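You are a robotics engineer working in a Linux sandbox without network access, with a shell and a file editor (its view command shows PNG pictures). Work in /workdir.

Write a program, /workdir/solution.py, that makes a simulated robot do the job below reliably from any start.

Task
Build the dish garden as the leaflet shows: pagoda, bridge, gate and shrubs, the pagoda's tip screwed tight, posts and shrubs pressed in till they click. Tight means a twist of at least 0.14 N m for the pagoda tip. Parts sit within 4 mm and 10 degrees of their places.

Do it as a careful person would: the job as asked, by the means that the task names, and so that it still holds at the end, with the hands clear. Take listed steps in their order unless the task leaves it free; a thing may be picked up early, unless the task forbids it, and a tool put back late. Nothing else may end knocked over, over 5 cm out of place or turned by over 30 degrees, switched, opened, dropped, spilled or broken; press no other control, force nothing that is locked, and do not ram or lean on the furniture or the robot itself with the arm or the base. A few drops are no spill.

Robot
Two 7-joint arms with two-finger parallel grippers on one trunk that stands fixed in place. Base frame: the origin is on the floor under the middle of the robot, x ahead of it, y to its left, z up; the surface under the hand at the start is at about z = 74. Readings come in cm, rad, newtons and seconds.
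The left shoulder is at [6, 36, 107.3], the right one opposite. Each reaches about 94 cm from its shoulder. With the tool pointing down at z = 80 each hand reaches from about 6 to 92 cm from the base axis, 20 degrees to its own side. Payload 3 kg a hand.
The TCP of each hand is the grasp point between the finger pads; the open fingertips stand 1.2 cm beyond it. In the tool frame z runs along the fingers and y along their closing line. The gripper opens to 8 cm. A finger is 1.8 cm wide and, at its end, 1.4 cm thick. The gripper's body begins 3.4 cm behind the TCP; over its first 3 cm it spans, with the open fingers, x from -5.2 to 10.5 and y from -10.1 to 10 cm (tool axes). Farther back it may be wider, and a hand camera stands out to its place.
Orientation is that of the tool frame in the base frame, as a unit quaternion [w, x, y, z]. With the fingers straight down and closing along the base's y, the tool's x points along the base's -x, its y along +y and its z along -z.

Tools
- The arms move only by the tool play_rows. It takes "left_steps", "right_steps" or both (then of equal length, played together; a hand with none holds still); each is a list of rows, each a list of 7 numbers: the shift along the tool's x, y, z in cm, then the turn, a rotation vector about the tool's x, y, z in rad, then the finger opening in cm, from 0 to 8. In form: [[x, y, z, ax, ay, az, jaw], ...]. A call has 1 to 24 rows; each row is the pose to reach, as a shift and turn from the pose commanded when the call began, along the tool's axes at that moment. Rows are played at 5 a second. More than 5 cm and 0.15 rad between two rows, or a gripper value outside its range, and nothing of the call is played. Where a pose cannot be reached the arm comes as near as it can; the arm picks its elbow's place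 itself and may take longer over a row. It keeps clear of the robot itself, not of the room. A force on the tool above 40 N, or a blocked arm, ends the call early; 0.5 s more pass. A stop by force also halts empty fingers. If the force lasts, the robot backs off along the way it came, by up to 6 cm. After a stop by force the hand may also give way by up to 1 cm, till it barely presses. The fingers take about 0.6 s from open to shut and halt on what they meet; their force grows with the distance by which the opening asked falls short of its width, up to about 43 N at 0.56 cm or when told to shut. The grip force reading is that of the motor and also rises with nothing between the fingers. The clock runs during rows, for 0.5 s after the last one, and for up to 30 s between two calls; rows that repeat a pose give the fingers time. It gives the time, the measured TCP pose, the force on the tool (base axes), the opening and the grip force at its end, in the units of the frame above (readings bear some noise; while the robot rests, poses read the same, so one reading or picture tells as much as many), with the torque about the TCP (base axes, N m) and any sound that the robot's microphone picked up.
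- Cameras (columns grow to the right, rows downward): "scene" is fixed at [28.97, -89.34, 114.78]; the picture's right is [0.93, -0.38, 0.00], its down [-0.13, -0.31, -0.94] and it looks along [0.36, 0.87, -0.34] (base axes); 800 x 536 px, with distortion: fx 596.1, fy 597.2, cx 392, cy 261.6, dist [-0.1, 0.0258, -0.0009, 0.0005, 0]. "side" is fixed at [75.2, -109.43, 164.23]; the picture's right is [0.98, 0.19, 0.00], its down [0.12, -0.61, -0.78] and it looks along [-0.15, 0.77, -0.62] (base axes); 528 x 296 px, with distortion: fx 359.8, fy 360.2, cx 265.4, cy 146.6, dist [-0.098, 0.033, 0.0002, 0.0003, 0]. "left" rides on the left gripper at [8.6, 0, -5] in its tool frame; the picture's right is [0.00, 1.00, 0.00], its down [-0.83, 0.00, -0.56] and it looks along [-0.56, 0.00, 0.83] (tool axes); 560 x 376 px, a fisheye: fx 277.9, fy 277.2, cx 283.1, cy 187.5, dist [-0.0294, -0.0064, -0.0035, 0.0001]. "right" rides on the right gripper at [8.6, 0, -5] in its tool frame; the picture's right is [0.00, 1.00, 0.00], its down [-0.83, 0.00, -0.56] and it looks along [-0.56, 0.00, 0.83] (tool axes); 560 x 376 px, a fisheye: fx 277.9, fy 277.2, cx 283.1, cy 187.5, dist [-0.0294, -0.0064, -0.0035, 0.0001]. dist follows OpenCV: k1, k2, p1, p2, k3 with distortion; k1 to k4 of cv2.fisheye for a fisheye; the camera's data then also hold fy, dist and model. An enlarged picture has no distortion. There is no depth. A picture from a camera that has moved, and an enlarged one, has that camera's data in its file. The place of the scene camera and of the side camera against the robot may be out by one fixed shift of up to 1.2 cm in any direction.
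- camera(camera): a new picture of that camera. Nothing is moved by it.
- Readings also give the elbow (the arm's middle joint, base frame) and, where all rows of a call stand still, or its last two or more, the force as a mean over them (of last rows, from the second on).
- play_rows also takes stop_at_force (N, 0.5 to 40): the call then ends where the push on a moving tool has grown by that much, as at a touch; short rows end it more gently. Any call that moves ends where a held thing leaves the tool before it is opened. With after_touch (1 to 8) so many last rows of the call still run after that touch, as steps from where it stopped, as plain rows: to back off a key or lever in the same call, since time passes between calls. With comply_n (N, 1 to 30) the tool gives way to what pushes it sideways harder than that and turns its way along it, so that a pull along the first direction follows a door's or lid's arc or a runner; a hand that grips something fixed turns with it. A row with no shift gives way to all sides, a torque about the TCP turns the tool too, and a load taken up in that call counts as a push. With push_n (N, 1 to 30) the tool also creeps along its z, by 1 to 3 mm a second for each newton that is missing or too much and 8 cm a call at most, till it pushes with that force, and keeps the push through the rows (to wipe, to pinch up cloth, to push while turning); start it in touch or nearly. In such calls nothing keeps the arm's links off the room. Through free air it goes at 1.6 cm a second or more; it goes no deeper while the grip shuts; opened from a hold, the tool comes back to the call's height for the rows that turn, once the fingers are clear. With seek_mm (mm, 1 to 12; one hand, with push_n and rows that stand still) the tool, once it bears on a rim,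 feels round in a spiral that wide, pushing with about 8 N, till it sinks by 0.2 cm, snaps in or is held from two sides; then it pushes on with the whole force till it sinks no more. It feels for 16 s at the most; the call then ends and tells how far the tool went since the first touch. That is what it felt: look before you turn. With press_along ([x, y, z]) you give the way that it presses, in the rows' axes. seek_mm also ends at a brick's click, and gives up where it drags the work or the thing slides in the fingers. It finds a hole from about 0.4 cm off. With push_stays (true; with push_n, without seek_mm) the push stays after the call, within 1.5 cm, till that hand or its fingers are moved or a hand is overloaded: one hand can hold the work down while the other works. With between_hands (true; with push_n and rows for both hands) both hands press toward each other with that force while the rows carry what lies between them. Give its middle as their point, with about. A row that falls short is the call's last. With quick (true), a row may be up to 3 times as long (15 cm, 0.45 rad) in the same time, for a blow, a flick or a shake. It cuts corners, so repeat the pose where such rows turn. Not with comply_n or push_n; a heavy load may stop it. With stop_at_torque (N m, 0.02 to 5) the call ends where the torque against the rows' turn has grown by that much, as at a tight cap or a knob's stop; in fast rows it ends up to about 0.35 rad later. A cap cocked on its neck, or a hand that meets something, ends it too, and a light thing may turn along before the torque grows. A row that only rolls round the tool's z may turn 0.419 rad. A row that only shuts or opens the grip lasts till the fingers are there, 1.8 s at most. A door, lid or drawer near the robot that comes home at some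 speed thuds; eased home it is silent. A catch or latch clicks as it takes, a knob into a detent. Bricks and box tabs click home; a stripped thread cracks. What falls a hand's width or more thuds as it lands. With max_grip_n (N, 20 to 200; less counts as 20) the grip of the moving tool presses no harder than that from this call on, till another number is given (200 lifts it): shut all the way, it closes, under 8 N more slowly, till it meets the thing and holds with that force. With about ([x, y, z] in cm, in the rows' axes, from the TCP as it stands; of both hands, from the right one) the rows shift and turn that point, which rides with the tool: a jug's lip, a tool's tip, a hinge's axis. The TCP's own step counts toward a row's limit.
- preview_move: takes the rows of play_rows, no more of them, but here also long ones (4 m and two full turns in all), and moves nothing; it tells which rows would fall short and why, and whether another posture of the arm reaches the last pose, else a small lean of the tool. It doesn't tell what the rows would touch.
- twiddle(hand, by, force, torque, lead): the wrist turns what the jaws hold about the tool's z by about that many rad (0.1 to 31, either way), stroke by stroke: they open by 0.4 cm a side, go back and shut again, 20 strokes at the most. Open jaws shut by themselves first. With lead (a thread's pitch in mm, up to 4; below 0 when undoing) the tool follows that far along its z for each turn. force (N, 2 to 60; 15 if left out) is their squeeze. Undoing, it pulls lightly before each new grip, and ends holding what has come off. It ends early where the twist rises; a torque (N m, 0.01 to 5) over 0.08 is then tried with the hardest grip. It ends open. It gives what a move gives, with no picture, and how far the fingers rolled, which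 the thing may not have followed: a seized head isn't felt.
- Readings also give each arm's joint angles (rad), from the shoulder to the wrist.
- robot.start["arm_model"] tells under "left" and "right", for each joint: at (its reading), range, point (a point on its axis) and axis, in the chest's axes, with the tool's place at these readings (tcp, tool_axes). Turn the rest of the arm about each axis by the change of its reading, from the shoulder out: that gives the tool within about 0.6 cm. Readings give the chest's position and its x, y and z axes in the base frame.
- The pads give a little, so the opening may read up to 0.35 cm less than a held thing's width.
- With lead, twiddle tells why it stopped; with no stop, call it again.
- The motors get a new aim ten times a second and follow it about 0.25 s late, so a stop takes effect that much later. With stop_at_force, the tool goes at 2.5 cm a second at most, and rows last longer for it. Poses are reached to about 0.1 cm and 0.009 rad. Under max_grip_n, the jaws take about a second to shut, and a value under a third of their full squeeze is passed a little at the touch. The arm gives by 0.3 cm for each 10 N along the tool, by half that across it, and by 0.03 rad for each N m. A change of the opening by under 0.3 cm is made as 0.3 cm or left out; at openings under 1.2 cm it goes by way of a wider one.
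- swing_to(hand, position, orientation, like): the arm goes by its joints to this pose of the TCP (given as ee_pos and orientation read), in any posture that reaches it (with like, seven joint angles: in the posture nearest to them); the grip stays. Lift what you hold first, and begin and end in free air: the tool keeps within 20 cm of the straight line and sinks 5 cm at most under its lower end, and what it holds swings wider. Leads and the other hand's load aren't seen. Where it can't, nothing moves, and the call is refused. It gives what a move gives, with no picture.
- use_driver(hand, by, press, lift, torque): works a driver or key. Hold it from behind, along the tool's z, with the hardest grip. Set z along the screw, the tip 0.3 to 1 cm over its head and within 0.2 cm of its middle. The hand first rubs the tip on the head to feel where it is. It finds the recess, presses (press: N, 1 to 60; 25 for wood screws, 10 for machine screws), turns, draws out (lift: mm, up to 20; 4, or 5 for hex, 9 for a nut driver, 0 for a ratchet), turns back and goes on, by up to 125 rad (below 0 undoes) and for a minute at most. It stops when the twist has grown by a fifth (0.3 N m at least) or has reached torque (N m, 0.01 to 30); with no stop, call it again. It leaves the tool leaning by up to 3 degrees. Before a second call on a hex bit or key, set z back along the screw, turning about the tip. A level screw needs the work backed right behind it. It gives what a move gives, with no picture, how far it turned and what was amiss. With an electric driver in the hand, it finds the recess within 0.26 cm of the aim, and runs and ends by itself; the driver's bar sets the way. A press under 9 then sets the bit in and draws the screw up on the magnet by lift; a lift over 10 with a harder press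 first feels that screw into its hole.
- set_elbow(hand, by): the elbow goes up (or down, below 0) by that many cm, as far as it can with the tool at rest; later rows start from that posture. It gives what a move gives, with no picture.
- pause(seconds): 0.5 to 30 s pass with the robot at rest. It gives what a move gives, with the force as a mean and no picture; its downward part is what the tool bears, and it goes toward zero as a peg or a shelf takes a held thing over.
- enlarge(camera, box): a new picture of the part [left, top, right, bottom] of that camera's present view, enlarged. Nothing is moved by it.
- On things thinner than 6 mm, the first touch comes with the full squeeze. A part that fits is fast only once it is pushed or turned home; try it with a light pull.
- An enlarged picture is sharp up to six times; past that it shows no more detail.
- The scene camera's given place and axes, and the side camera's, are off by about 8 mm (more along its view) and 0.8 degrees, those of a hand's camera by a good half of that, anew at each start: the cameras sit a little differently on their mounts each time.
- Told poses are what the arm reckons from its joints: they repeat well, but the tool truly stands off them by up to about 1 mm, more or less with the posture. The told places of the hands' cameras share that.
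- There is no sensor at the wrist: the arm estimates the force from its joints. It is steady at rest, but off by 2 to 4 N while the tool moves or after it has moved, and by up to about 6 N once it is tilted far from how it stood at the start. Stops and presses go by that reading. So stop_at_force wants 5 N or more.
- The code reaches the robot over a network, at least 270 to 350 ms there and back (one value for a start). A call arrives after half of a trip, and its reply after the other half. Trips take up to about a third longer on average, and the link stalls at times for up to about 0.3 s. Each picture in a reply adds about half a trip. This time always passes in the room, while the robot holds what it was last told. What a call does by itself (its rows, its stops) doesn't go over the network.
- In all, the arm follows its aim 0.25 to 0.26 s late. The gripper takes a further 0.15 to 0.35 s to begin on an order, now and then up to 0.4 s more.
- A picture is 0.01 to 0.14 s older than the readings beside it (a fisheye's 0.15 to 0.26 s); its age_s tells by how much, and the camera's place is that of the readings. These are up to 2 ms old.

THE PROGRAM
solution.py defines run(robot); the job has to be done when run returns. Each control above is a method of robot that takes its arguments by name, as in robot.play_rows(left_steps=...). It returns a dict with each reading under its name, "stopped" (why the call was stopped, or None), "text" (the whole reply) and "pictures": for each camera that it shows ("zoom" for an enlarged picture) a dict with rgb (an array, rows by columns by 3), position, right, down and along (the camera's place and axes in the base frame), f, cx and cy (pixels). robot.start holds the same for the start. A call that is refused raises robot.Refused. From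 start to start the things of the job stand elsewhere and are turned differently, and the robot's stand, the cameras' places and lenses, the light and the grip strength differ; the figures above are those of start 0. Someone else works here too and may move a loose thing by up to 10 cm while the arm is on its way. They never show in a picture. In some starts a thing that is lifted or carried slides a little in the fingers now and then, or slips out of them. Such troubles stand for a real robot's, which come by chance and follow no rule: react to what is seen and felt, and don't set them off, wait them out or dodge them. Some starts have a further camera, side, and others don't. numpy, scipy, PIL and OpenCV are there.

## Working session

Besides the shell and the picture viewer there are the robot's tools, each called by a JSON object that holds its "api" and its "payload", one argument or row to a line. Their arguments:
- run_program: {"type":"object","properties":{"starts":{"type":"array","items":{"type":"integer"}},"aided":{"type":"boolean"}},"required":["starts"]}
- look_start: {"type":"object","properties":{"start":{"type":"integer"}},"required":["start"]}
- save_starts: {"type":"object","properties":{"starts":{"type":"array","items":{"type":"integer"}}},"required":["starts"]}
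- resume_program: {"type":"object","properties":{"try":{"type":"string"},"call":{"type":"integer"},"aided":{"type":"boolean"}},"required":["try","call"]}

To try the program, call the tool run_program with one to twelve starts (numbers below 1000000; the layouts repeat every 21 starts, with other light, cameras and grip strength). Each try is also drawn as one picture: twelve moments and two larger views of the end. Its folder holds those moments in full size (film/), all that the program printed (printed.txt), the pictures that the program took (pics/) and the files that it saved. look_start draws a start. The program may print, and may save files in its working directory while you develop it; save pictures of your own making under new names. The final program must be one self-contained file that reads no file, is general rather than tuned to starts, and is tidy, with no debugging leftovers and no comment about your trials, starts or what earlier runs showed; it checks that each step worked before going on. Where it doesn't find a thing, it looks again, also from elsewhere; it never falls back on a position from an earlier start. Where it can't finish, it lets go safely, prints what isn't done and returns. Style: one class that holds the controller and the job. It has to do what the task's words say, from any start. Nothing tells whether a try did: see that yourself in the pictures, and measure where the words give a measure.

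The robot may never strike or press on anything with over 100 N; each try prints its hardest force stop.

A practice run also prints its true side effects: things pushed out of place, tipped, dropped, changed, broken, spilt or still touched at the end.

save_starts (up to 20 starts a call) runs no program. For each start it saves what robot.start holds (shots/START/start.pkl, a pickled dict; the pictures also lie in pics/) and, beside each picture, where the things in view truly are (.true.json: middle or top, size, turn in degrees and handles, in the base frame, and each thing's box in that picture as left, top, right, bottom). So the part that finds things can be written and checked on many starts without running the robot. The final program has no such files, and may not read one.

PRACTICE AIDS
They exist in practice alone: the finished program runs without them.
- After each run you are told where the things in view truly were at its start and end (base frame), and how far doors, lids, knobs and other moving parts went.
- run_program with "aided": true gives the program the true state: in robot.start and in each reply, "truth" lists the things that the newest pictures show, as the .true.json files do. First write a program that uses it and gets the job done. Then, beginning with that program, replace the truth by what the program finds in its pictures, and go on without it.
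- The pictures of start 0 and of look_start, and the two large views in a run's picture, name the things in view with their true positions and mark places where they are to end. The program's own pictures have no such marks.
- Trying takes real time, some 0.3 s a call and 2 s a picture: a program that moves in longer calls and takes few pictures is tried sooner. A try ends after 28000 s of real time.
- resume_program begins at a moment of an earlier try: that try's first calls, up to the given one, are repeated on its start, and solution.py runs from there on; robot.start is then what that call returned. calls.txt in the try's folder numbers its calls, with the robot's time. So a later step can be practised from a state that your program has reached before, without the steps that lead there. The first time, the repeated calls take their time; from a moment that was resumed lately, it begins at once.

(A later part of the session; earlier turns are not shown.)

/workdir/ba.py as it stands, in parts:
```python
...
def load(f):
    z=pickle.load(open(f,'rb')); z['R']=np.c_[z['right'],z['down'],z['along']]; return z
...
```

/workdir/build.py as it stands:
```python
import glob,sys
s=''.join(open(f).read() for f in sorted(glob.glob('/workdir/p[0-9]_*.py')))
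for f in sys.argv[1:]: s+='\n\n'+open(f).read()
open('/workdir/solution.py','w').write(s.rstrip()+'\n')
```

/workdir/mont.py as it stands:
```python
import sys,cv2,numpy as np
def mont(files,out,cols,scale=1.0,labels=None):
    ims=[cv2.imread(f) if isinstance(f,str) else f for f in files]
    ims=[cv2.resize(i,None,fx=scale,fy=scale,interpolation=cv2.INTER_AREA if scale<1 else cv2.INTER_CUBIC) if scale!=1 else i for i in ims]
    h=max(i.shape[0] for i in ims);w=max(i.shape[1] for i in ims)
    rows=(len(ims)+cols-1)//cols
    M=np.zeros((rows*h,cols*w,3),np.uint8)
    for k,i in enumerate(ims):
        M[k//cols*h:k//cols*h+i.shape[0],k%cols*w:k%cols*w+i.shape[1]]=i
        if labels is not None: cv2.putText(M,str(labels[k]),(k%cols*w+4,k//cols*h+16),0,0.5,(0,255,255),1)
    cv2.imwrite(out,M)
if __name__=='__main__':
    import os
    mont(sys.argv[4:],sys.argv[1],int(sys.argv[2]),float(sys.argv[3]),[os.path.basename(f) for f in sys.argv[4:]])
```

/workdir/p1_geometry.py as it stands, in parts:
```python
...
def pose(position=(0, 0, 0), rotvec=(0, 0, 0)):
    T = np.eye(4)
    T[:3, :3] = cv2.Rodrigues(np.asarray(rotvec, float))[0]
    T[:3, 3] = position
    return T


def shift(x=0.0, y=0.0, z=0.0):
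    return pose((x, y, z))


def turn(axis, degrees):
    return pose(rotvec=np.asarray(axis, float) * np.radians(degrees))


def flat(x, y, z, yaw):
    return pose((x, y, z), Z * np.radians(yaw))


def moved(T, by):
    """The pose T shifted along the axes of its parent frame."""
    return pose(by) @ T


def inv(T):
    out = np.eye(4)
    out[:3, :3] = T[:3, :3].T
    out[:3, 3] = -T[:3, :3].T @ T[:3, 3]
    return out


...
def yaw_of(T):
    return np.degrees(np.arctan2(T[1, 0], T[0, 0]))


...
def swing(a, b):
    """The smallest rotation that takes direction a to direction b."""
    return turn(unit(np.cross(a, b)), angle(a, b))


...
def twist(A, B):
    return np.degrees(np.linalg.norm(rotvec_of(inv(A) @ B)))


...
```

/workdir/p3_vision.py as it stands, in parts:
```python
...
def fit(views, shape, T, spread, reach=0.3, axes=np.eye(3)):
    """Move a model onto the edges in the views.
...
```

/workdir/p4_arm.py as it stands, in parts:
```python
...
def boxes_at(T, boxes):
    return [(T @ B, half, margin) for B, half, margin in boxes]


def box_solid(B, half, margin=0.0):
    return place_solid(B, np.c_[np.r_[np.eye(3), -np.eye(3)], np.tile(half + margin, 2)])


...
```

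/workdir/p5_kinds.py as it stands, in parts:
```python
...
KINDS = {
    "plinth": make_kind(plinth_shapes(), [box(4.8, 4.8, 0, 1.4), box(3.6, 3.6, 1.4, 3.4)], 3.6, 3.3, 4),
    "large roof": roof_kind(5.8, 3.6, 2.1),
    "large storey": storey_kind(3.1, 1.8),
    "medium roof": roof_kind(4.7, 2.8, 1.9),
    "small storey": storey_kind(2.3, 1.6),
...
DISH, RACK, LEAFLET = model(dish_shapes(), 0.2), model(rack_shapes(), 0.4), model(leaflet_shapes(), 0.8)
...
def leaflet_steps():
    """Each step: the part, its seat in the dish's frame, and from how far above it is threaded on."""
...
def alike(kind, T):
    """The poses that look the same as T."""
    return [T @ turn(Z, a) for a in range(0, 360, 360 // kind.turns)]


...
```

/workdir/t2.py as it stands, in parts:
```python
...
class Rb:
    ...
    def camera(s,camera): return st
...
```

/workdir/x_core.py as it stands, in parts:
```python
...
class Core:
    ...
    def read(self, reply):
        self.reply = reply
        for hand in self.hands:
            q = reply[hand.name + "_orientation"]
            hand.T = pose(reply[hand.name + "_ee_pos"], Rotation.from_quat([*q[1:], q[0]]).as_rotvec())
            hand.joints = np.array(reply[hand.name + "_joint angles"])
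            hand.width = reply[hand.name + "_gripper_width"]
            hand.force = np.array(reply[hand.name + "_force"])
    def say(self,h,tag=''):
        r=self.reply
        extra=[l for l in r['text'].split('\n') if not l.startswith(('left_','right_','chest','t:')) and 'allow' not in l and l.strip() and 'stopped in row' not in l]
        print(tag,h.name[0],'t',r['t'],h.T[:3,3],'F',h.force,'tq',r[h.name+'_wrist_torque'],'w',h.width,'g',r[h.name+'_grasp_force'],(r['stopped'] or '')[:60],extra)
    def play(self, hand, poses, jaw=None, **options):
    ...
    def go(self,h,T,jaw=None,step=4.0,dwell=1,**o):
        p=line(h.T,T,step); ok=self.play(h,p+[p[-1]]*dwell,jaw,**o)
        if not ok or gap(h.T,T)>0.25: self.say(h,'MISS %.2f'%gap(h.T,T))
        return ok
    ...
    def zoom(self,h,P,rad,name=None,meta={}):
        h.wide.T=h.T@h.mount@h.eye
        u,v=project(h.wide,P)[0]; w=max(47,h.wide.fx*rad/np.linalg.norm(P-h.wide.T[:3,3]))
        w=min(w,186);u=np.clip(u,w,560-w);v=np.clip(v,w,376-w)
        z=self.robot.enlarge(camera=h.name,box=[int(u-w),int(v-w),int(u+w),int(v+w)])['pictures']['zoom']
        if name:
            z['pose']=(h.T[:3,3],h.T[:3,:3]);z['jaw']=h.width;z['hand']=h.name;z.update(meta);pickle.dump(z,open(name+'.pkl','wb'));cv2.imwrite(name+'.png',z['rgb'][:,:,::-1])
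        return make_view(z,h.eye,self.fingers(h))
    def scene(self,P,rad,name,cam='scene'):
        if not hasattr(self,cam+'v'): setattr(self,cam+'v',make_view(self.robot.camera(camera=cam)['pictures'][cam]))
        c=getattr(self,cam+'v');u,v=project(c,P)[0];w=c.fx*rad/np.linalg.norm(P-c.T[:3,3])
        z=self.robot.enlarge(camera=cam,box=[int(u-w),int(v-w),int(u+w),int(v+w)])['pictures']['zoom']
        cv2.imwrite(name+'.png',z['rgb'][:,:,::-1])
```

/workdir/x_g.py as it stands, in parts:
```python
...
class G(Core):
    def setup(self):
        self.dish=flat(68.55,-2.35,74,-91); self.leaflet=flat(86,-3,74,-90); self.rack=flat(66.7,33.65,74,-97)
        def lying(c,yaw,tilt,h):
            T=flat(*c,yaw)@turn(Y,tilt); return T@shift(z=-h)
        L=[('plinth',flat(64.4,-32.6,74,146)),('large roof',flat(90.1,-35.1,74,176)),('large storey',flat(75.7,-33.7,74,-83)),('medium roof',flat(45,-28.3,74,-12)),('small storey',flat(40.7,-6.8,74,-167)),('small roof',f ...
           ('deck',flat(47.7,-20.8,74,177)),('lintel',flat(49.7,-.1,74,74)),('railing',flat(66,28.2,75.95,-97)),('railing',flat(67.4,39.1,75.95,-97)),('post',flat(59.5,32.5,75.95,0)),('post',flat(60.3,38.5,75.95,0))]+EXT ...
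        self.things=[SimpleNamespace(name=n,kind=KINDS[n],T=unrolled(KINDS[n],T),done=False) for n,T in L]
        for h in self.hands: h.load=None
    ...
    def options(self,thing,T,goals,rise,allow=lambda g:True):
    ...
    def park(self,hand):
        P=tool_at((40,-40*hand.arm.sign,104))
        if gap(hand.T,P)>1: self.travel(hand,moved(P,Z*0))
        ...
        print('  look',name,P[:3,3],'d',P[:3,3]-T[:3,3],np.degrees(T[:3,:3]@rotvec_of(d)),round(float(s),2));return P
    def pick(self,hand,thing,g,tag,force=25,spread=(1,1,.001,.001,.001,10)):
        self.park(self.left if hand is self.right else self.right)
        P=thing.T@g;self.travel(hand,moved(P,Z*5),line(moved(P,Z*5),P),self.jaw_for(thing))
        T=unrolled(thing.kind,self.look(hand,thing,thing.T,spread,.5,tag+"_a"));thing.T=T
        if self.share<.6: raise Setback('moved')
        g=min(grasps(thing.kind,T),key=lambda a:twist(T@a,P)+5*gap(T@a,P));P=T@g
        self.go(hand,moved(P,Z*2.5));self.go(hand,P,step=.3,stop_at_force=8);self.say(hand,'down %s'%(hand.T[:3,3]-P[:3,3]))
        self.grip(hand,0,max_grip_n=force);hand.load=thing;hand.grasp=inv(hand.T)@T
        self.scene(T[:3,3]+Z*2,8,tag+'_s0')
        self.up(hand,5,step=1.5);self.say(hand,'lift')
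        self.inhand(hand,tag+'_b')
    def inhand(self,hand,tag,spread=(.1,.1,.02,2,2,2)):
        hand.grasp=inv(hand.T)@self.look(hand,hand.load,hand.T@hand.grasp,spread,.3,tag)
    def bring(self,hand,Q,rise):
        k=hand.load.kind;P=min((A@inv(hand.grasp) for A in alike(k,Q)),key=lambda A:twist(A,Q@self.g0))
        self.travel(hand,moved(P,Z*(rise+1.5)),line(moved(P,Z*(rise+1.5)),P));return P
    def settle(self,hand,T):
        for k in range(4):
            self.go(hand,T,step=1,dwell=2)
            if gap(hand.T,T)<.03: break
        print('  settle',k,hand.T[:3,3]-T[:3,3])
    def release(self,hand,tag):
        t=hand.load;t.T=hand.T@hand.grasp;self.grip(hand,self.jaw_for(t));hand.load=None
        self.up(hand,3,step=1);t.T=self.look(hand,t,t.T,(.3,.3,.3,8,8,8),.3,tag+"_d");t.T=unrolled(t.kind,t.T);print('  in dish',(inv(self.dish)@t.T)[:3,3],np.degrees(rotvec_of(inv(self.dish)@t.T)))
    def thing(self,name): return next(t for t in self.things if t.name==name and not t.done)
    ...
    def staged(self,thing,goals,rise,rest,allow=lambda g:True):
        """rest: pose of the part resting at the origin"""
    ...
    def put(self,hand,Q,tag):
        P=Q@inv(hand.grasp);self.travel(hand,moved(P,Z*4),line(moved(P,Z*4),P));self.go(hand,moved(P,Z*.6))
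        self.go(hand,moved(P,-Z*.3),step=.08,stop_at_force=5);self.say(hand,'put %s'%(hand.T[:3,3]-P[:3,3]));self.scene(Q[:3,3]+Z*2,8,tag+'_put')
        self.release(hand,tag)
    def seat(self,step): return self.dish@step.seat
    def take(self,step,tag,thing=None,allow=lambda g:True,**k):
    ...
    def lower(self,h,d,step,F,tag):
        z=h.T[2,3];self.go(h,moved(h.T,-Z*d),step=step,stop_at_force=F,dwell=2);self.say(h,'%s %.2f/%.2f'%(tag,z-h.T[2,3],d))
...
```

```bash
cd /workdir && cat > x_h.py <<'E'
class H(G):
    def screens(self,h,skip=None):
        out=[]
        for t in self.things:
            if t is skip or t.name=='ghost': continue
            T=h.T@h.grasp if t is h.load else t.T
            out+=[box_solid(*b) for b in boxes_at(T,t.kind.boxes)]
        return out
    def aim(self,h,step,Q,tag,base=None):
        """returns goal as this hand sees it"""
        v=self.zoom(h,Q[:3,3]+Z*step.entry,8,tag+'_t',{'T':self.dish if base is None else base.T,'kind':'dish' if base is None else base.name});v.screens+=self.screens(h,base)
        shape,T=(DISH,self.dish) if base is None else (base.kind.shape,base.T)
        D,s=fit([v],shape,T,(.3,.3,.05,.1,.1,1),.3)
        G=D@inv(T)@Q;print('  aim',tag,G[:3,3]-Q[:3,3],round(yaw_of(inv(Q)@G),2),round(s,2));return G
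    def over(self,h,Q,step,tag,gapz=.5,base=None,spread=(.02,.05,.02,.3,.3,.3)):
        self.bring(h,Q,step.entry);self.inhand(h,tag+'_c',spread)
        Q=self.aim(h,step,Q,tag,base)
        Q=min(alike(h.load.kind,Q),key=lambda A:twist(A,h.T@h.grasp))
        if h.load.kind.round: Q=pose(Q[:3,3])@pose(-(h.T@h.grasp)[:3,3])@h.T@h.grasp;Q=Q@swing(Z,inv(Q)[:3,2])
        self.settle(h,moved(Q@inv(h.grasp),Z*(step.entry+gapz)));self.zoom(h,Q[:3,3]+Z*step.entry,h.load.kind.radius+2,tag+'_e',{'T':h.T@h.grasp,'kind':h.load.name});self.scene(Q[:3,3]+Z*(step.entry+1),6,tag+'_s1')
        return Q
    def height(self,h): return (inv(self.dish)@h.T@h.grasp)[2,3]
    def press(self,h,Q,levels):
        P=h.T
        for F in levels:
            self.lower(h,(h.T@h.grasp)[2,3]-Q[2,3]+.2+F*.03,.1,F,'seat F=%g'%F);print('seat z',self.height(h),'side',(h.T[:3,3]-P[:3,3])[:2])
            if 'click' in self.reply['text']: print(self.reply['text'].split('\n')[:3]);return True
            self.go(h,pose((*P[:2,3],h.T[2,3]+.03*F))@pose(-P[:3,3])@P)
E
cat > x_b.py <<'E'
def ghost(c,S):
    for s in S[:7]: c.things.append(SimpleNamespace(name='ghost',kind=KINDS[s.name],T=c.seat(s),done=True))
def tr(c,names,cam='scene'):
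    r=c.robot.camera(camera=cam)
    print('   truth',[(t['name'],t['centre'],t['yaw'],t['tilt'],t['foot_top_z']) for t in r.get('truth',[]) if t['name'] in names])
def run(robot):
    c=H(robot);c.setup();S=leaflet_steps();ghost(c,S)
    s=S[7];h,t,Q=c.take(s,'deck');c.over(h,Q,s,'deck')
    c.lower(h,s.entry+.5+.3,.1,5,'seat');print('seat z',c.height(h));c.release(h,'deck');t.done=True
    deck=t;deck.T=flat(*deck.T[:2,3],77.3,yaw_of(deck.T));tr(c,('bridge deck','garden dish'))
    for i in (8,9):
        s=S[i];tag='r%d'%i
        s.seat=inv(c.dish)@min(alike(deck.kind,deck.T),key=lambda A:twist(A,c.dish))@shift(0,1.7 if i==8 else -1.7,.9)
        t=c.thing('railing');t.T[2,3]=76
        h,t,Q=c.take(s,tag,spread=(1,1,.01,.3,.1,10),spread2=(.02,.05,.02,.3,.3,.3));Q=c.over(h,Q,s,tag,base=deck)
        c.lower(h,s.entry+.5+.3,.1,5,'seat');print('seat z',c.height(h));c.scene(Q[:3,3]+Z*2,7,tag+'_in');c.release(h,tag);t.done=True;t.T=Q
        tr(c,('bridge deck','bridge railing'))
    for i in (13,14):
        s=S[i];tag='p%d'%i
        h,t,Q=c.take(s,tag,spread=(1,1,.02,1,1,.01),force=40);Q=c.over(h,Q,s,tag)
        c.press(h,Q,(5,8,12,16,20,30))
        c.scene(Q[:3,3]+Z*2,7,tag+'_in');c.release(h,tag);t.done=True;t.T=Q;tr(c,('gate post','garden dish'))
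    s=S[15];h,t,Q=c.take(s,'lin');c.over(h,Q,s,'lin')
    c.lower(h,s.entry+.5+.3,.1,5,'seat');print('seat z',c.height(h));c.release(h,'lin');t.done=True;tr(c,('gate lintel','gate post'))
    c.park(c.left);c.park(c.right)
E
python3 - <<'E'
s=open('x_g.py').read()
s=s.replace("spread=(1,1,.001,.001,.001,10)):","spread=(1,1,.001,.001,.001,10),spread2=(.05,.05,.02,1,1,1)):").replace("self.inhand(hand,tag+'_b')","self.inhand(hand,tag+'_b',spread2)")
open('x_g.py','w').write(s)
E
python3 build.py x_const.py x_core.py x_g.py x_h.py x_b.py
```

```text
(no output)
```

{"api": "run_program", "payload": {
  "starts": [0],
  "aided": true
}}

```text
start 0: the program ran to its end; ended at 277 s after 165 calls; force stops 0; side effects: none; picture: runs/023_start0/film.png
truly, at the start (base frame, cm): garden dish middle [68.6, -2.3, 82.4], turned -91.0 degrees; pagoda plinth middle [64.4, -32.6, 75.7], turned 146.0 degrees; large roof middle [90.1, -35.1, 75.0], turned 176.0 degrees; large storey middle [75.7, -33.7, 74.9], turned -83.0 degrees; medium roof middle [45.0, -28.3, 74.9], turned -12.0 degrees; small storey middle [40.7, -6.8, 74.8], turned -167.0 degrees; small roof middle [69.0, -45.3, 74.8], turned -165.0 degrees; bridge railing middle [67.4, 39.1, 78.0], turned -97.0 degrees; bridge railing middle [66.0, 28.2, 78.0], turned -97.0 degrees; bridge deck middle [47.7, -20.8, 75.2], turned 177.0 degrees; gate lintel middle [49.7, -0.1, 74.7], turned 164.0 degrees; pagoda tip middle [72.2, -23.3, 75.1], turned 1.0 degrees; gate post middle [60.3, 38.5, 79.2], turned 83.0 degrees; gate post middle [59.5, 32.5, 79.2], turned 83.0 degrees; green shrub middle [90.1, 25.0, 75.9], turned 106.0 degrees; red shrub middle [56.6, 41.1, 76.3], turned -148.0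 degrees
truly, at the end (base frame, cm): garden dish middle [68.5, -2.3, 82.4], turned -91.0 degrees; pagoda plinth middle [64.4, -32.6, 75.7], turned 146.0 degrees; large roof middle [90.1, -35.1, 75.0], turned 176.0 degrees; large storey middle [75.7, -33.7, 74.9], turned -83.0 degrees; medium roof middle [45.0, -28.3, 74.9], turned -12.0 degrees; small storey middle [40.7, -6.8, 74.8], turned -167.0 degrees; small roof middle [69.0, -45.3, 74.8], turned -165.0 degrees; bridge railing middle [67.6, 40.5, 78.0], turned -97.0 degrees; bridge railing middle [66.9, -1.4, 80.7], turned 89.0 degrees; bridge deck middle [65.1, -1.3, 78.4], turned 89.0 degrees; gate lintel middle [65.2, 7.7, 84.5], turned -91.0 degrees; pagoda tip middle [72.2, -23.3, 75.1], turned 1.0 degrees; gate post middle [62.1, 7.8, 80.5], turned -64.0 degrees; gate post middle [68.3, 7.7, 80.5], turned -149.0 degrees; green shrub middle [90.1, 25.0, 75.9], turned 106.0 degrees; red shrub middle [56.6, 41.2, 76.3], turned -148.0 degrees
06] F [  6.8  -0.9 -11.3] tq [0.05, 0.13, -0.1] w 1.46 g 43.1  []
MISS 0.90 l t 234.4 [62.04  7.81 82.06] F [  6.8  -0.9 -11.3] tq [0.05, 0.13, -0.1] w 1.46 g 43.1  []
grip l t 237.4 [62.06  7.82 82.06] F [ 0.8 -0.1 -0.4] tq [-0.07, 0.19, 0.12] w 2.98 g 0.0  []
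MISS 0.52 l t 239.1 [61.96  7.67 85.55] F [-0.5 -0.8 -1.9] tq [0.14, -0.28, 0.06] w 2.98 g 0.0  []
  look p14_d [61.965  7.666 77.249] d [-0.045 -0.076  0.071] [-0.087  0.035 -0.381] 0.98
  in dish [-9.899 -6.759  3.249] [ -0.103  -0.186 -60.147]
   truth [('garden dish', [68.5, -2.3, 82.4], -91.0, 0, [74.0, 90.9]), ('gate post', [62.1, 7.8, 80.5], -64.0, 0, [76.0, 84.9]), ('gate post', [68.3, 7.7, 80.5], -149.0, 0, [76.0, 84.9])]
== lintel 14 options 0.1 [(np.float64(0.25), 'left', 0), (np.float64(0.25), 'right', 0), (np.float64(0.3), 'right', 15)]
  travel left z 85.6 1 23 [ 0.354  0.534  0.314  2.136 -0.323  0.517 -0.934] dq 0.01
  look lin_a [49.674 -0.18  74.   ] d [-0.026 -0.08   0.   ] [-0.     0.    -0.492] 1.0
down [ 0.056 -0.02  -0.03 ] l t 251.4 [49.73 -0.2  75.27] F [-0.4  0.1 -1.1] tq [-0.38, -0.14, 0.29] w 3.47 g 0.0  []
grip l t 253.4 [49.73 -0.2  75.27] F [-0.5  0.  -1.1] tq [-0.38, -0.15, 0.29] w 1.95 g 25.7  []
lift l t 255.8 [49.65 -0.21 80.28] F [-0.3 -1.2 -2.8] tq [0.15, -0.14, -0.05] w 1.95 g 25.4  []
  look lin_b [49.663 -0.271 79.028] d [ 0.069 -0.08   0.018] [-0.264  0.297 -0.087] 0.97
  travel left z 87.8 1 17 [ 0.426  0.565  0.021  1.782 -0.017  0.806  0.44 ] dq 0.01
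  look lin_c [65.165  7.656 86.408] d [-0.077 -0.108 -0.049] [ 0.058 -0.051  0.005] 1.0
  aim lin [-0.13  -0.052 -0.019] 0.09 0.98
  settle 1 [ 0.003  0.017 -0.013]
MISS 0.53 l t 269.7 [65.19  7.76 85.43] F [ 0.2 -0.7 -0.5] tq [0.07, -0.11, 0.22] w 1.95 g 25.2 stopped in row 16 (left hand): the force on the tool changed []
seat 1.37/1.90 l t 269.7 [65.19  7.76 85.43] F [ 0.2 -0.7 -0.5] tq [0.07, -0.11, 0.22] w 1.95 g 25.2 stopped in row 16 (left hand): the force on the tool changed []
seat z 10.12803468589817
grip l t 271.3 [65.12  7.73 85.52] F [-0.1 -0.5 -2.6] tq [0.07, -0.22, 0.22] w 3.53 g 0.1  []
  look lin_d [65.151  7.697 83.816] d [-0.013  0.014 -0.312] [0.684 0.454 0.215] 1.0
  in dish [-9.987 -3.574  9.816] [ -0.69    0.242 -89.694]
   truth [('gate lintel', [65.2, 7.7, 84.5], -91.0, 0, [83.8, 85.2]), ('gate post', [62.1, 7.8, 80.5], -64.0, 0, [76.0, 84.9]), ('gate post', [68.3, 7.7, 80.5], -149.0, 0, [76.0, 84.9])]
  travel left z 88.5 1 11 [ 0.094 -0.627 -0.204  2.735 -0.14   1.03  -0.002] dq 0.01
```

```bash
cd /workdir && grep -v "^MISS\|travel" runs/023_start0/printed.txt | sed -e 's/stopped in row \([0-9]*\) ([a-z ]*): the force on the tool chang[ed]*/STOP\1/; s/tq \[[^]]*\]//' | cut -c1-200 | sed -n 1,110p
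```

```text
== deck 23 options 0.13 [(np.float64(0.0), 'left', 0), (np.float64(0.0), 'left', 0), (np.float64(0.42), 'right', 0)]
  look deck_a [ 47.64  -20.861  74.   ] d [-0.06  -0.061  0.   ] [ 0.    -0.     0.255] 1.0
down [ 0.03  -0.059  0.05 ] l t 11.2 [ 47.67 -20.92  75.65] F [ 0.6 -0.3 -0.9]  w 6.51 g 0.1  []
grip l t 13.2 [ 47.67 -20.91  75.65] F [ 0.5 -1.1 -1.7]  w 4.99 g 25.9  []
lift l t 15.9 [ 47.7  -20.95  80.68] F [ 0.   0.  -2.6]  w 4.99 g 25.8  []
  look deck_b [ 47.648 -21.004  79.061] d [-0.012 -0.103  0.03 ] [-0.167 -0.053 -0.004] 1.0
  look deck_c [65.194 -1.369 79.455] d [-0.012 -0.126  0.075] [ 0.056 -0.104  0.064] 1.0
  aim deck [-0.027 -0.031  0.015] -0.13 0.99
  settle 3 [ 0.03  -0.047  0.05 ]
seat 1.22/1.45 l t 32.1 [65.12 -1.29 78.84] F [-1.3 -0.2  0.1]  w 4.99 g 26.2 STOP16 []
seat z 3.2948563317348247
grip l t 33.7 [65.12 -1.28 78.84] F [-1.1 -0.2 -0.2]  w 6.51 g 0.0  []
  look deck_d [65.109 -1.43  77.32 ] d [ 0.064 -0.055  0.025] [ 0.628 -0.326 -0.115] 0.92
  in dish [-0.86  -3.457  3.32 ] [  1.039  -0.013 179.697]
   truth [('garden dish', [68.6, -2.3, 82.4], -91.0, 0, [74.0, 90.9]), ('bridge deck', [65.2, -1.3, 78.4], 89.0, 0, [77.2, 79.6])]
== railing 24 options 0.18 [(np.float64(0.18), 'left', 0), (np.float64(0.41), 'left', 28), (np.float64(0.48), 'left', 0)]
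  look r8_a [65.954 28.018 76.   ] d [-0.046 -0.182  0.   ] [-0.101 -0.044  0.072] 0.97
down [ 0.016 -0.047  0.037] l t 48.0 [65.75 26.19 79.24] F [ 0.1 -1.  -0.5]  w 2.01 g 0.0  []
grip l t 50.3 [65.75 26.19 79.25] F [ 0.1 -1.1 -0.5]  w 0.5 g 25.9  []
lift l t 52.6 [65.75 26.3  84.23] F [-1.  -0.5 -2.8]  w 0.5 g 26.0  []
  look r8_b [65.95  28.141 80.989] d [0.018 0.007 0.007] [-0.083 -0.093  0.339] 0.96
  look r8_c [66.761 -1.546 81.126] d [-0.02  -0.014  0.006] [0.043 0.31  0.293] 0.92
  aim r8 [ 0.012 -0.035  0.032] 0.23 0.88
  settle 3 [ 0.071 -0.059  0.007]
seat 1.00/2.30 l t 70.8 [66.88  0.33 82.47] F [-1.1 -0.8 -0.1]  w 0.5 g 25.7 STOP13 []
seat z 5.24834155545892
grip l t 73.0 [66.88  0.33 82.48] F [-1.1 -0.7 -0.5]  w 2.01 g 0.2  []
  look r8_d [66.758 -0.84  79.812] d [-0.083  0.719  0.564] [-0.835  1.027  0.668] 0.97
  in dish [-1.478 -1.818  5.812] [   1.752   -1.3   -179.422]
   truth [('bridge railing', [67.4, 39.1, 78.0], -97.0, 0, [76.0, 80.0]), ('bridge railing', [66.9, -1.4, 80.7], 89.0, 16, [77.7, 83.7]), ('bridge deck', [65.2, -1.3, 78.4], 89.0, 0, [77.2, 79.6])]
== railing 8 options 0.12 [(np.float64(0.33), 'left', 15), (np.float64(0.76), 'left', 15), (np.float64(1.06), 'left', 0)]
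  look r9_a [67.321 39.071 76.002] d [-0.079 -0.029  0.002] [0.005 0.069 0.003] 0.98
down [ 0.036  0.002 -0.021] l t 85.0 [67.58 40.86 79.18] F [-0.3 -0.9  0.6]  w 2.01 g 0.1  []
grip l t 87.6 [67.61 40.86 79.31] F [-0.4 -0.4  1.8]  w 0.5 g 25.6  []
lift l t 89.8 [67.57 40.85 84.19] F [-0.9 -0.2 -1. ]  w 0.0 g 33.5 stopped in row 5 (left hand): the held thing left the tool;  []
  look r9_b [67.252 39.104 80.871] d [-0.028  0.032 -0.005] [-0.067  0.014  0.265] 0.67
  look r9_c [63.417 -1.445 81.128] d [-0.05  -0.033  0.01 ] [0.079 0.05  0.614] 0.63
  aim r9 [ 0.012 -0.105  0.101] 0.32 0.86
  settle 0 [-0.021  0.015 -0.005]
seat 2.34/2.30 l t 103.7 [63.52  0.3  81.26] F [-0.2  0.1 -0.5]  w 0.0 g 33.3  []
seat z 3.961100292920521
grip l t 105.9 [63.52  0.3  81.26] F [-0.2  0.1 -0.6]  w 2.01 g 0.1  []
  look r9_d [63.58  -1.644 77.893] d [ 0.261 -0.125 -0.068] [-0.704 -3.674 -0.539] 0.88
  in dish [-0.62  -4.981  3.893] [ 3.677 -0.776 -0.486]
   truth [('bridge railing', [67.6, 40.5, 78.0], -97.0, 0, [76.0, 80.0]), ('bridge railing', [66.9, -1.4, 80.7], 89.0, 16, [77.7, 83.7]), ('bridge deck', [65.2, -1.3, 78.4], 89.0, 0, [77.2, 79.6])]
== post 157 options 2.98 [(np.float64(0.0), 'left', 0), (np.float64(0.0), 'left', 0), (np.float64(0.0), 'left', 0)]
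  look p13_a [59.43  32.398 75.954] d [-0.07  -0.102  0.004] [0.314 0.313 0.001] 0.99
down [ 0.003 -0.011 -0.034] l t 118.9 [59.46 32.36 80.82] F [-1.2  0.3 -1.3]  w 3.01 g 0.0  []
grip l t 120.3 [59.47 32.37 80.83] F [-0.9  0.  -1.2]  w 1.49 g 43.0  []
lift l t 122.6 [59.49 32.35 85.89] F [-0.3  0.6 -1.6]  w 1.49 g 42.7  []
  look p13_b [59.471 32.326 81.042] d [ 0.021 -0.052  0.029] [ 0.358  0.167 -0.001] 0.98
  look p13_c [68.139  7.472 79.987] d [-0.077 -0.168 -0.066] [0.178 0.13  0.002] 1.0
  aim p13 [-0.039 -0.065 -0.019] -0.15 1.0
  settle 3 [-0.009 -0.032 -0.044]
seat F=5 0.77/2.01 l t 139.2 [68.29  7.72 83.08] F [-0.4  0.1 -0.3]  w 1.46 g 43.0 STOP12 []
seat z 4.1677460273578175 side [-0.01  0.05]
seat F=8 0.13/1.50 l t 142.6 [68.36  7.68 83.12] F [-0.3  0.9 -0.8]  w 1.46 g 43.2 STOP7  []
seat z 4.207687166038402 side [0.06 0.01]
seat F=12 0.21/1.68 l t 146.6 [68.29  7.7  83.1 ] F [-1.   0.5 -1.8]  w 1.46 g 43.0 STOP10 []
seat z 4.1877460273578135 side [-0.01  0.03]
seat F=16 0.35/1.95 l t 151.2 [68.36  7.64 83.11] F [-0.2  0.8 -1.6]  w 1.46 g 43.3 STOP13 []
seat z 4.197146728845943 side [ 0.06 -0.03]
seat F=20 0.48/2.20 l t 156.4 [68.28  7.67 83.11] F [-0.7 -0.8 -0.3]  w 1.46 g 43.1 STOP16 []
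seat z 4.198529301109473 side [-0.02  0.  ]
LAG 0.93 0.44 [ 0.553  0.745 -0.143  1.651  0.127  0.749  1.641] l t 165.0 [68.32  7.73 82.01] F [-8.7  7.  26.1]  w 1.46 g 43.3  []
seat F=30 1.63/2.55 l t 165.0 [68.32  7.73 82.01] F [-8.7  7.  26.1]  w 1.46 g 43.3  []
seat z 3.097326777362688 side [0.02 0.06]
LAG 0.90 0.23 [ 0.553  0.744 -0.145  1.651  0.127  0.752  1.641] l t 166.2 [68.31  7.72 82.01] F [1.1 4.4 8.6]  w 1.46 g 43.1  []
grip l t 169.1 [68.32  7.81 82.02] F [-1.  -0.8 -1.1]  w 2.94 g 0.0  []
  look p13_d [68.298  7.695 77.063] d [ 0.005  0.094 -0.035] [0.146 0.234 0.104] 0.87
  in dish [-10.039  -0.427   3.063] [  -0.146   -0.16  -135.411]
   truth [('garden dish', [68.6, -2.3, 82.4], -91.0, 0, [74.0, 90.9]), ('gate post', [60.3, 38.5, 79.2], 83.0, 0, [74.8, 83.7]), ('gate post', [68.4, 7.7, 80.5], -149.0, 0, [76.0, 84.9])]
== post 169 options 2.57 [(np.float64(0.0), 'left', 0), (np.float64(0.0), 'left', 0), (np.float64(0.0), 'left', 0)]
  look p14_a [60.146 38.336 75.958] d [-0.154 -0.164  0.008] [ 0.079 -0.508 -0.002] 0.99
down [-0.002  0.031 -0.007] l t 188.1 [60.1  38.36 80.85] F [-0.2 -1.2  0.2]  w 2.94 g 0.0  []
grip l t 189.7 [60.1  38.36 80.86] F [-0.1 -1.3  0.2]  w 1.49 g 42.8  []
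lift l t 192.0 [60.11 38.37 85.86] F [-0.9 -0.8 -1.3]  w 1.49 g 42.9  []
  look p14_b [60.151 38.31  80.982] d [-0.005 -0.035  0.025] [ 0.432 -0.27   0.003] 0.99
  look p14_c [62.125  7.535 80.008] d [ 0.028 -0.174 -0.005] [-0.051 -0.204  0.001] 1.0
  aim p14 [-0.041 -0.037 -0.036] -0.06 0.99
  settle 3 [-0.022 -0.003 -0.037]
seat F=5 0.72/2.01 l t 211.3 [62.12  7.77 83.09] F [-0.6 -0.8 -2.3]  w 1.49 g 43.4 STOP12 []
seat z 4.2075512342761225 side [ 0.04 -0.02]
seat F=8 1.05/1.52 l t 216.5 [62.16  7.79 82.18] F [-0.5 -0.4  0.4]  w 1.46 g 42.7 STOP16 []
seat z 3.297457758723395 side [0.08 0.  ]
seat F=12 0.21/0.79 l t 220.5 [62.12  7.76 82.17] F [0.3 0.7 8.3]  w 1.46 g 42.9  []
seat z 3.287528124906723 side [ 0.04 -0.03]
seat F=16 0.02/0.71 l t 224.5 [62.14  7.76 82.16] F [-0.2  0.7 14.8]  w 1.46 g 42.7  []
seat z 3.277622705645906 side [ 0.06 -0.03]
seat F=20 0.11/0.82 l t 228.6 [62.15  7.83 82.06] F [ 0.9  0.1 -1.8]  w 1.46 g 43.1 STOP10 ['heard: snap']
seat z 3.178072876570054 side [0.07 0.04]
LAG 1.01 0.16 [ 0.613  0.606 -0.15   1.902  0.124  0.648  1.162] l t 233.2 [62.15  7.82 82.06] F [-2.2  3.2  6.6]  w 1.46 g 43.3  []
seat F=30 0.00/1.01 l t 233.2 [62.15  7.82 82.06] F [-2.2  3.2  6.6]  w 1.46 g 43.3  []
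seat z 3.1778669158633157 side [0.07 0.03]
LAG 0.90 0.21 [ 0.618  0.602 -0.154  1.911  0.12   0.639  1.171] l t 234.4 [62.04  7.81 82.06] F [  6.8  -0.9 -11.3]  w 1.46 g 43.1  []
grip l t 237.4 [62.06  7.82 82.06] F [ 0.8 -0.1 -0.4]  w 2.98 g 0.0  []
  look p14_d [61.965  7.666 77.249] d [-0.045 -0.076  0.071] [-0.087  0.035 -0.381] 0.98
  in dish [-9.899 -6.759  3.249] [ -0.103  -0.186 -60.147]
   truth [('garden dish', [68.5, -2.3, 82.4], -91.0, 0, [74.0, 90.9]), ('gate post', [62.1, 7.8, 80.5], -64.0, 0, [76.0, 84.9]), ('gate post', [68.3, 7.7, 80.5], -149.0, 0, [76.0, 84.9])]
== lintel 14 options 0.1 [(np.float64(0.25), 'left', 0), (np.float64(0.25), 'right', 0), (np.float64(0.3), 'right', 15)]
  look lin_a [49.674 -0.18  74.   ] d [-0.026 -0.08   0.   ] [-0.     0.    -0.492] 1.0
down [ 0.056 -0.02  -0.03 ] l t 251.4 [49.73 -0.2  75.27] F [-0.4  0.1 -1.1]  w 3.47 g 0.0  []
grip l t 253.4 [49.73 -0.2  75.27] F [-0.5  0.  -1.1]  w 1.95 g 25.7  []
lift l t 255.8 [49.65 -0.21 80.28] F [-0.3 -1.2 -2.8]  w 1.95 g 25.4  []
  look lin_b [49.663 -0.271 79.028] d [ 0.069 -0.08   0.018] [-0.264  0.297 -0.087] 0.97
  look lin_c [65.165  7.656 86.408] d [-0.077 -0.108 -0.049] [ 0.058 -0.051  0.005] 1.0
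  aim lin [-0.13  -0.052 -0.019] 0.09 0.98
  settle 1 [ 0.003  0.017 -0.013]
seat 1.37/1.90 l t 269.7 [65.19  7.76 85.43] F [ 0.2 -0.7 -0.5]  w 1.95 g 25.2 STOP16 []
seat z 10.12803468589817
```

```bash
cd /workdir && ls runs/007_start0/*.pkl | xargs -n1 basename | tr '\n' ' '; python3 mont.py v/a.png 3 1 runs/023_start0/r8_s1.png runs/023_start0/r8_in.png runs/023_start0/r8_t.png runs/023_start0/r8_s0.png runs/023_start0/r9_s0.png runs/023_start0/p13_e.png
```

```text
DL_0.pkl DL_1.pkl DL_2.pkl DL_3.pkl Fleft_4.pkl Fleft_4_-1.pkl Fleft_4_1.pkl Fleft_8.pkl Fleft_8_-1.pkl Fleft_8_1.pkl Fright_4.pkl Fright_4_-1.pkl Fright_4_1.pkl Fright_8.pkl Fright_8_-1.pkl Fright_8_1.pkl bridge_deck_0.pkl bridge_deck_1.pkl bridge_deck_2.pkl bridge_deck_3.pkl gate_lintel_0.pkl gate_lintel_1.pkl gate_lintel_2.pkl gate_lintel_3.pkl green_shrub_0.pkl green_shrub_1.pkl green_shrub_2.pkl large_roof_0.pkl large_roof_1.pkl large_roof_2.pkl large_storey_0.pkl large_storey_1.pkl large_storey_2.pkl large_storey_3.pkl medium_roof_0.pkl medium_roof_1.pkl medium_roof_2.pkl medium_roof_3.pkl pagoda_plinth_0.pkl pagoda_plinth_1.pkl pagoda_plinth_2.pkl pagoda_plinth_3.pkl pagoda_tip_0.pkl pagoda_tip_1.pkl pagoda_tip_2.pkl pagoda_tip_3.pkl post_0.pkl post_1.pkl post_2.pkl rack_0.pkl rack_1.pkl railing_0.pkl railing_1.pkl railing_2.pkl railing_3.pkl red_shrub_0.pkl red_shrub_1.pkl red_shrub_2.pkl small_roof_0.pkl small_roof_1.pkl small_roof_2.pkl small_roof_3.pkl small_storey_0.pkl small_storey_1.pkl small_storey_2.pkl small_storey_3.pkl 
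```

View /workdir/v/a.png

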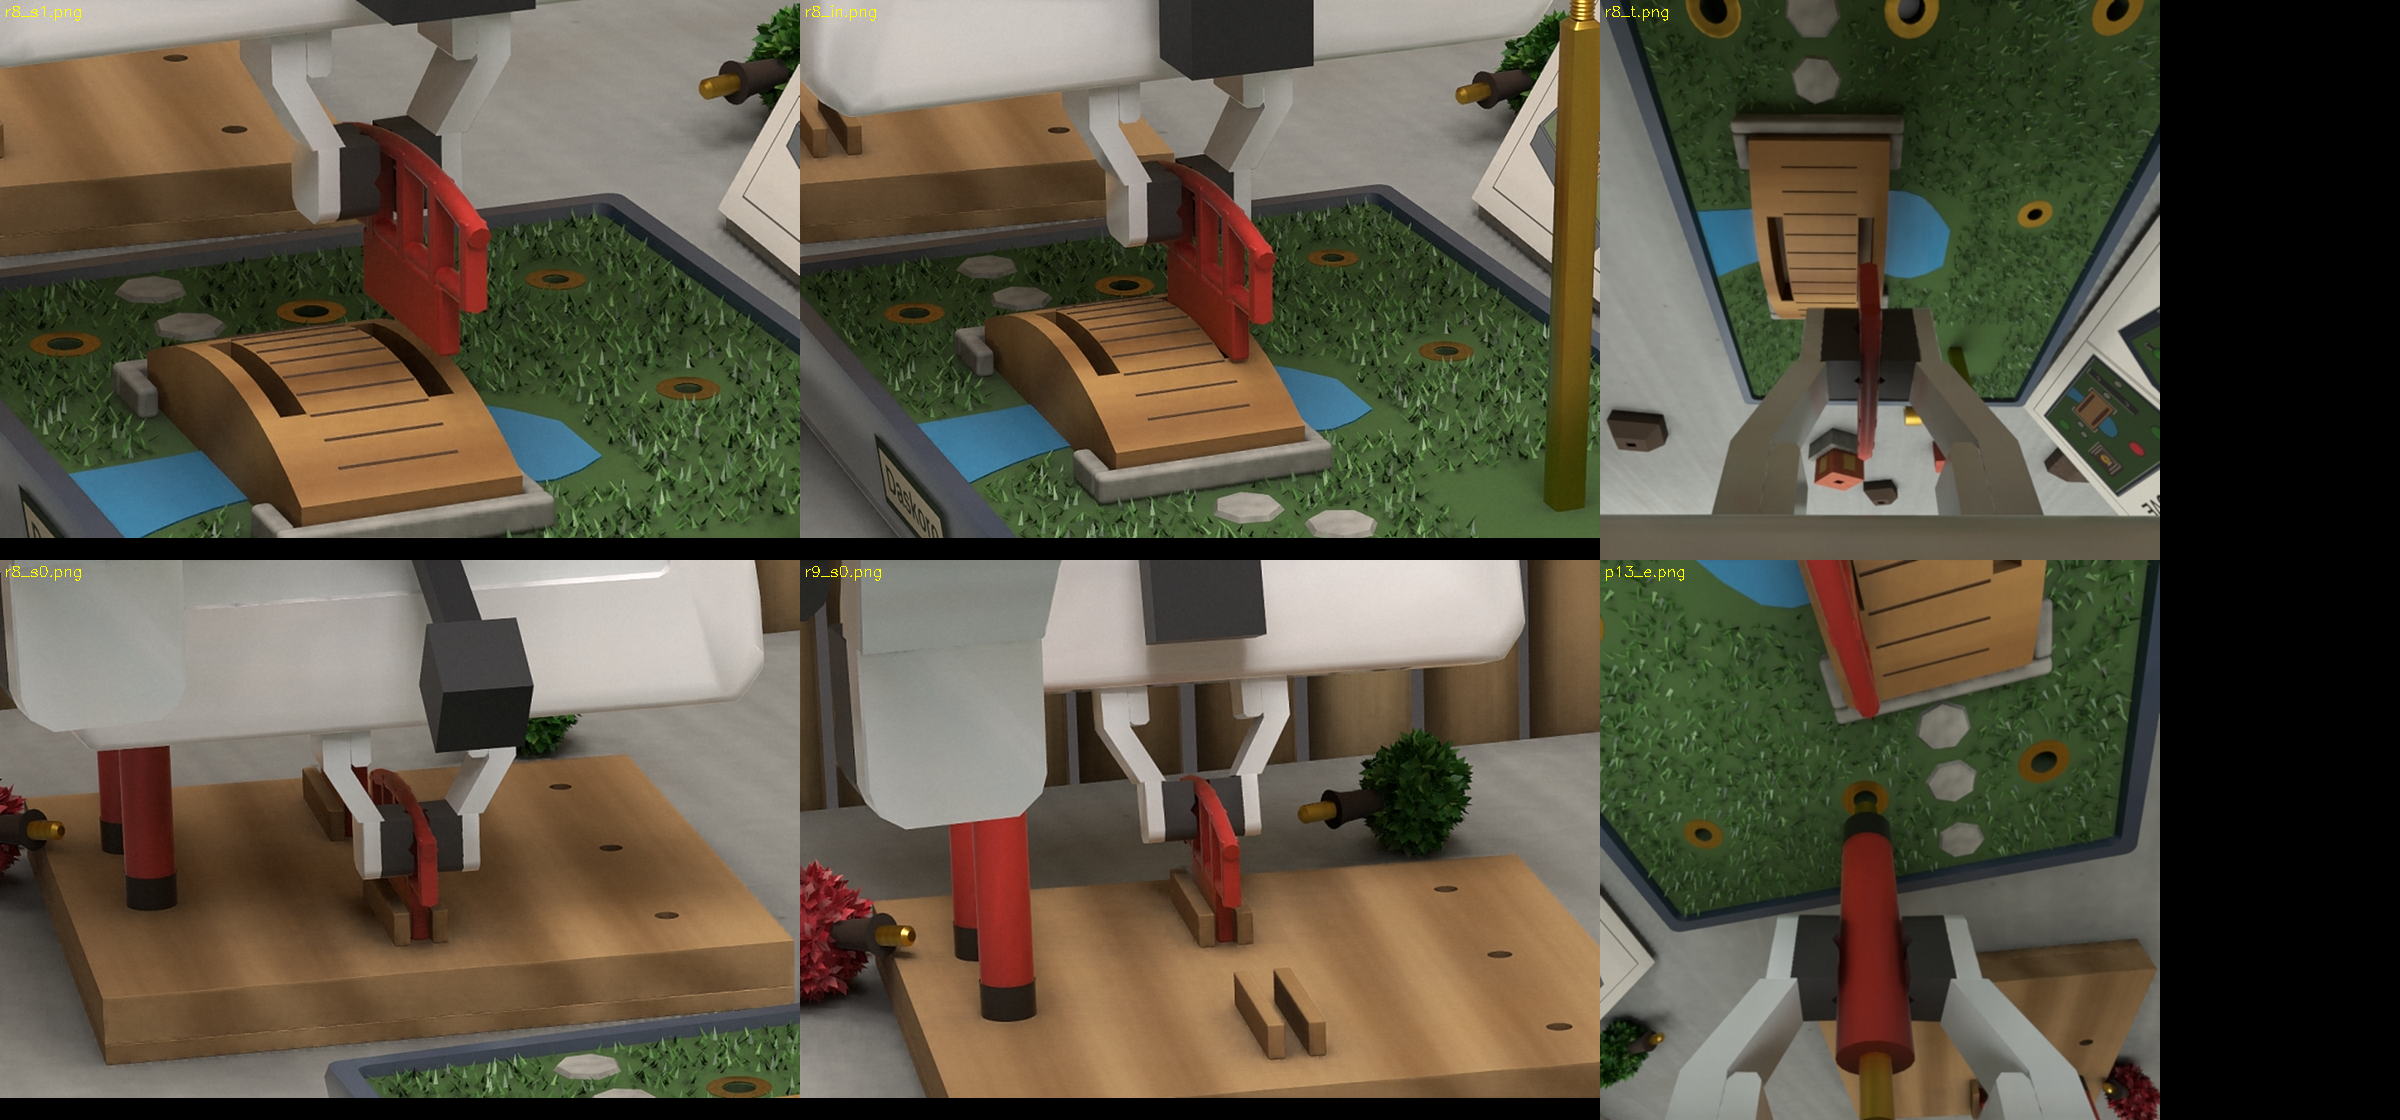

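```bash
cd /workdir && cat > x_b.py <<'E'
def ghost(c,S):
    for s in S[:7]: c.things.append(SimpleNamespace(name='ghost',kind=KINDS[s.name],T=c.seat(s),done=True))
def tr(c,names,cam='scene'):
    r=c.robot.camera(camera=cam)
    print('   truth',[(t['name'],t['centre'],t['yaw'],t['tilt'],t['foot_top_z']) for t in r.get('truth',[]) if t['name'] in names])
def full(c): print('      >>',[l for l in c.reply['text'].split('\n') if not l.startswith(('left_','right_','chest','t:')) and l.strip()],[k for k in c.reply if not k.startswith(('left_','right_','chest'))])
def seek(c,h,F,mm):
    c.play(h,[h.T]*3,push_n=F,seek_mm=mm,press_along=[float(x) for x in -h.T[2,:3]]);c.say(h,'seek');full(c);print('z',c.height(h))
def push(c,h,F):
    c.play(h,[h.T]*8,push_n=F,press_along=[float(x) for x in -h.T[2,:3]]);c.say(h,'push %g'%F);full(c);print('z',c.height(h))
def run(robot):
    c=H(robot);c.setup();S=leaflet_steps();ghost(c,S)
    for i in (13,14):
        s=S[i];tag='p%d'%i
        h,t,Q=c.take(s,tag,spread=(1,1,.02,1,1,.01),force=200);Q=c.over(h,Q,s,tag)
        if i==14: c.go(h,moved(h.T,X*.25))
        c.lower(h,1.2,.1,5,'touch');print('z',c.height(h))
        if i==13:
            seek(c,h,10,3)
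            for F in (14,18,22,26,30):
                push(c,h,F)
                if 'snap' in c.reply['text']: break
        else: seek(c,h,30,4)
        c.scene(Q[:3,3]+Z*2,7,tag+'_in');c.release(h,tag);t.done=True;t.T=Q;tr(c,('gate post','garden dish'))
    for i in (10,11):
        s=S[i];tag='s%d'%i;t=c.thing(s.name);goals=alike(t.kind,c.seat(s))
        if not c.options(t,t.T,goals,3):
            _,h,g,R=c.staged(t,goals,3,shift(z=1.9)@turn(Y,90)@shift(z=-3.1))
            c.pick(h,t,g,tag+'st',spread=(1,1,.3,10,10,10));c.put(h,R,tag+'st')
        h,t,Q=c.take(s,tag,spread=(1,1,.3,10,10,10),spread2=(.3,.3,.3,10,10,10),force=25 if i==10 else 200);Q=c.over(h,Q,s,tag,spread=(.1,.1,.1,3,3,3))
        c.lower(h,1.2,.1,5,'touch');print('z',c.height(h));c.scene(Q[:3,3]+Z*2,7,tag+'_touch')
        seek(c,h,25,4)
        c.scene(Q[:3,3]+Z*2,7,tag+'_in');c.release(h,tag);t.done=True;t.T=Q;tr(c,('red shrub','green shrub'))
    c.park(c.left);c.park(c.right)
E
python3 build.py x_const.py x_core.py x_g.py x_h.py x_b.py
cat > pr.sh <<'E'
grep -v "^MISS\|travel" runs/$1_*/printed.txt | sed -e 's/stopped in row \([0-9]*\) ([a-z ]*): the force on the tool chang[ed]*/STOP\1/; s/tq \[[^]]*\]//' | cut -c1-${2:-200}
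E
```

```text
(no output)
```

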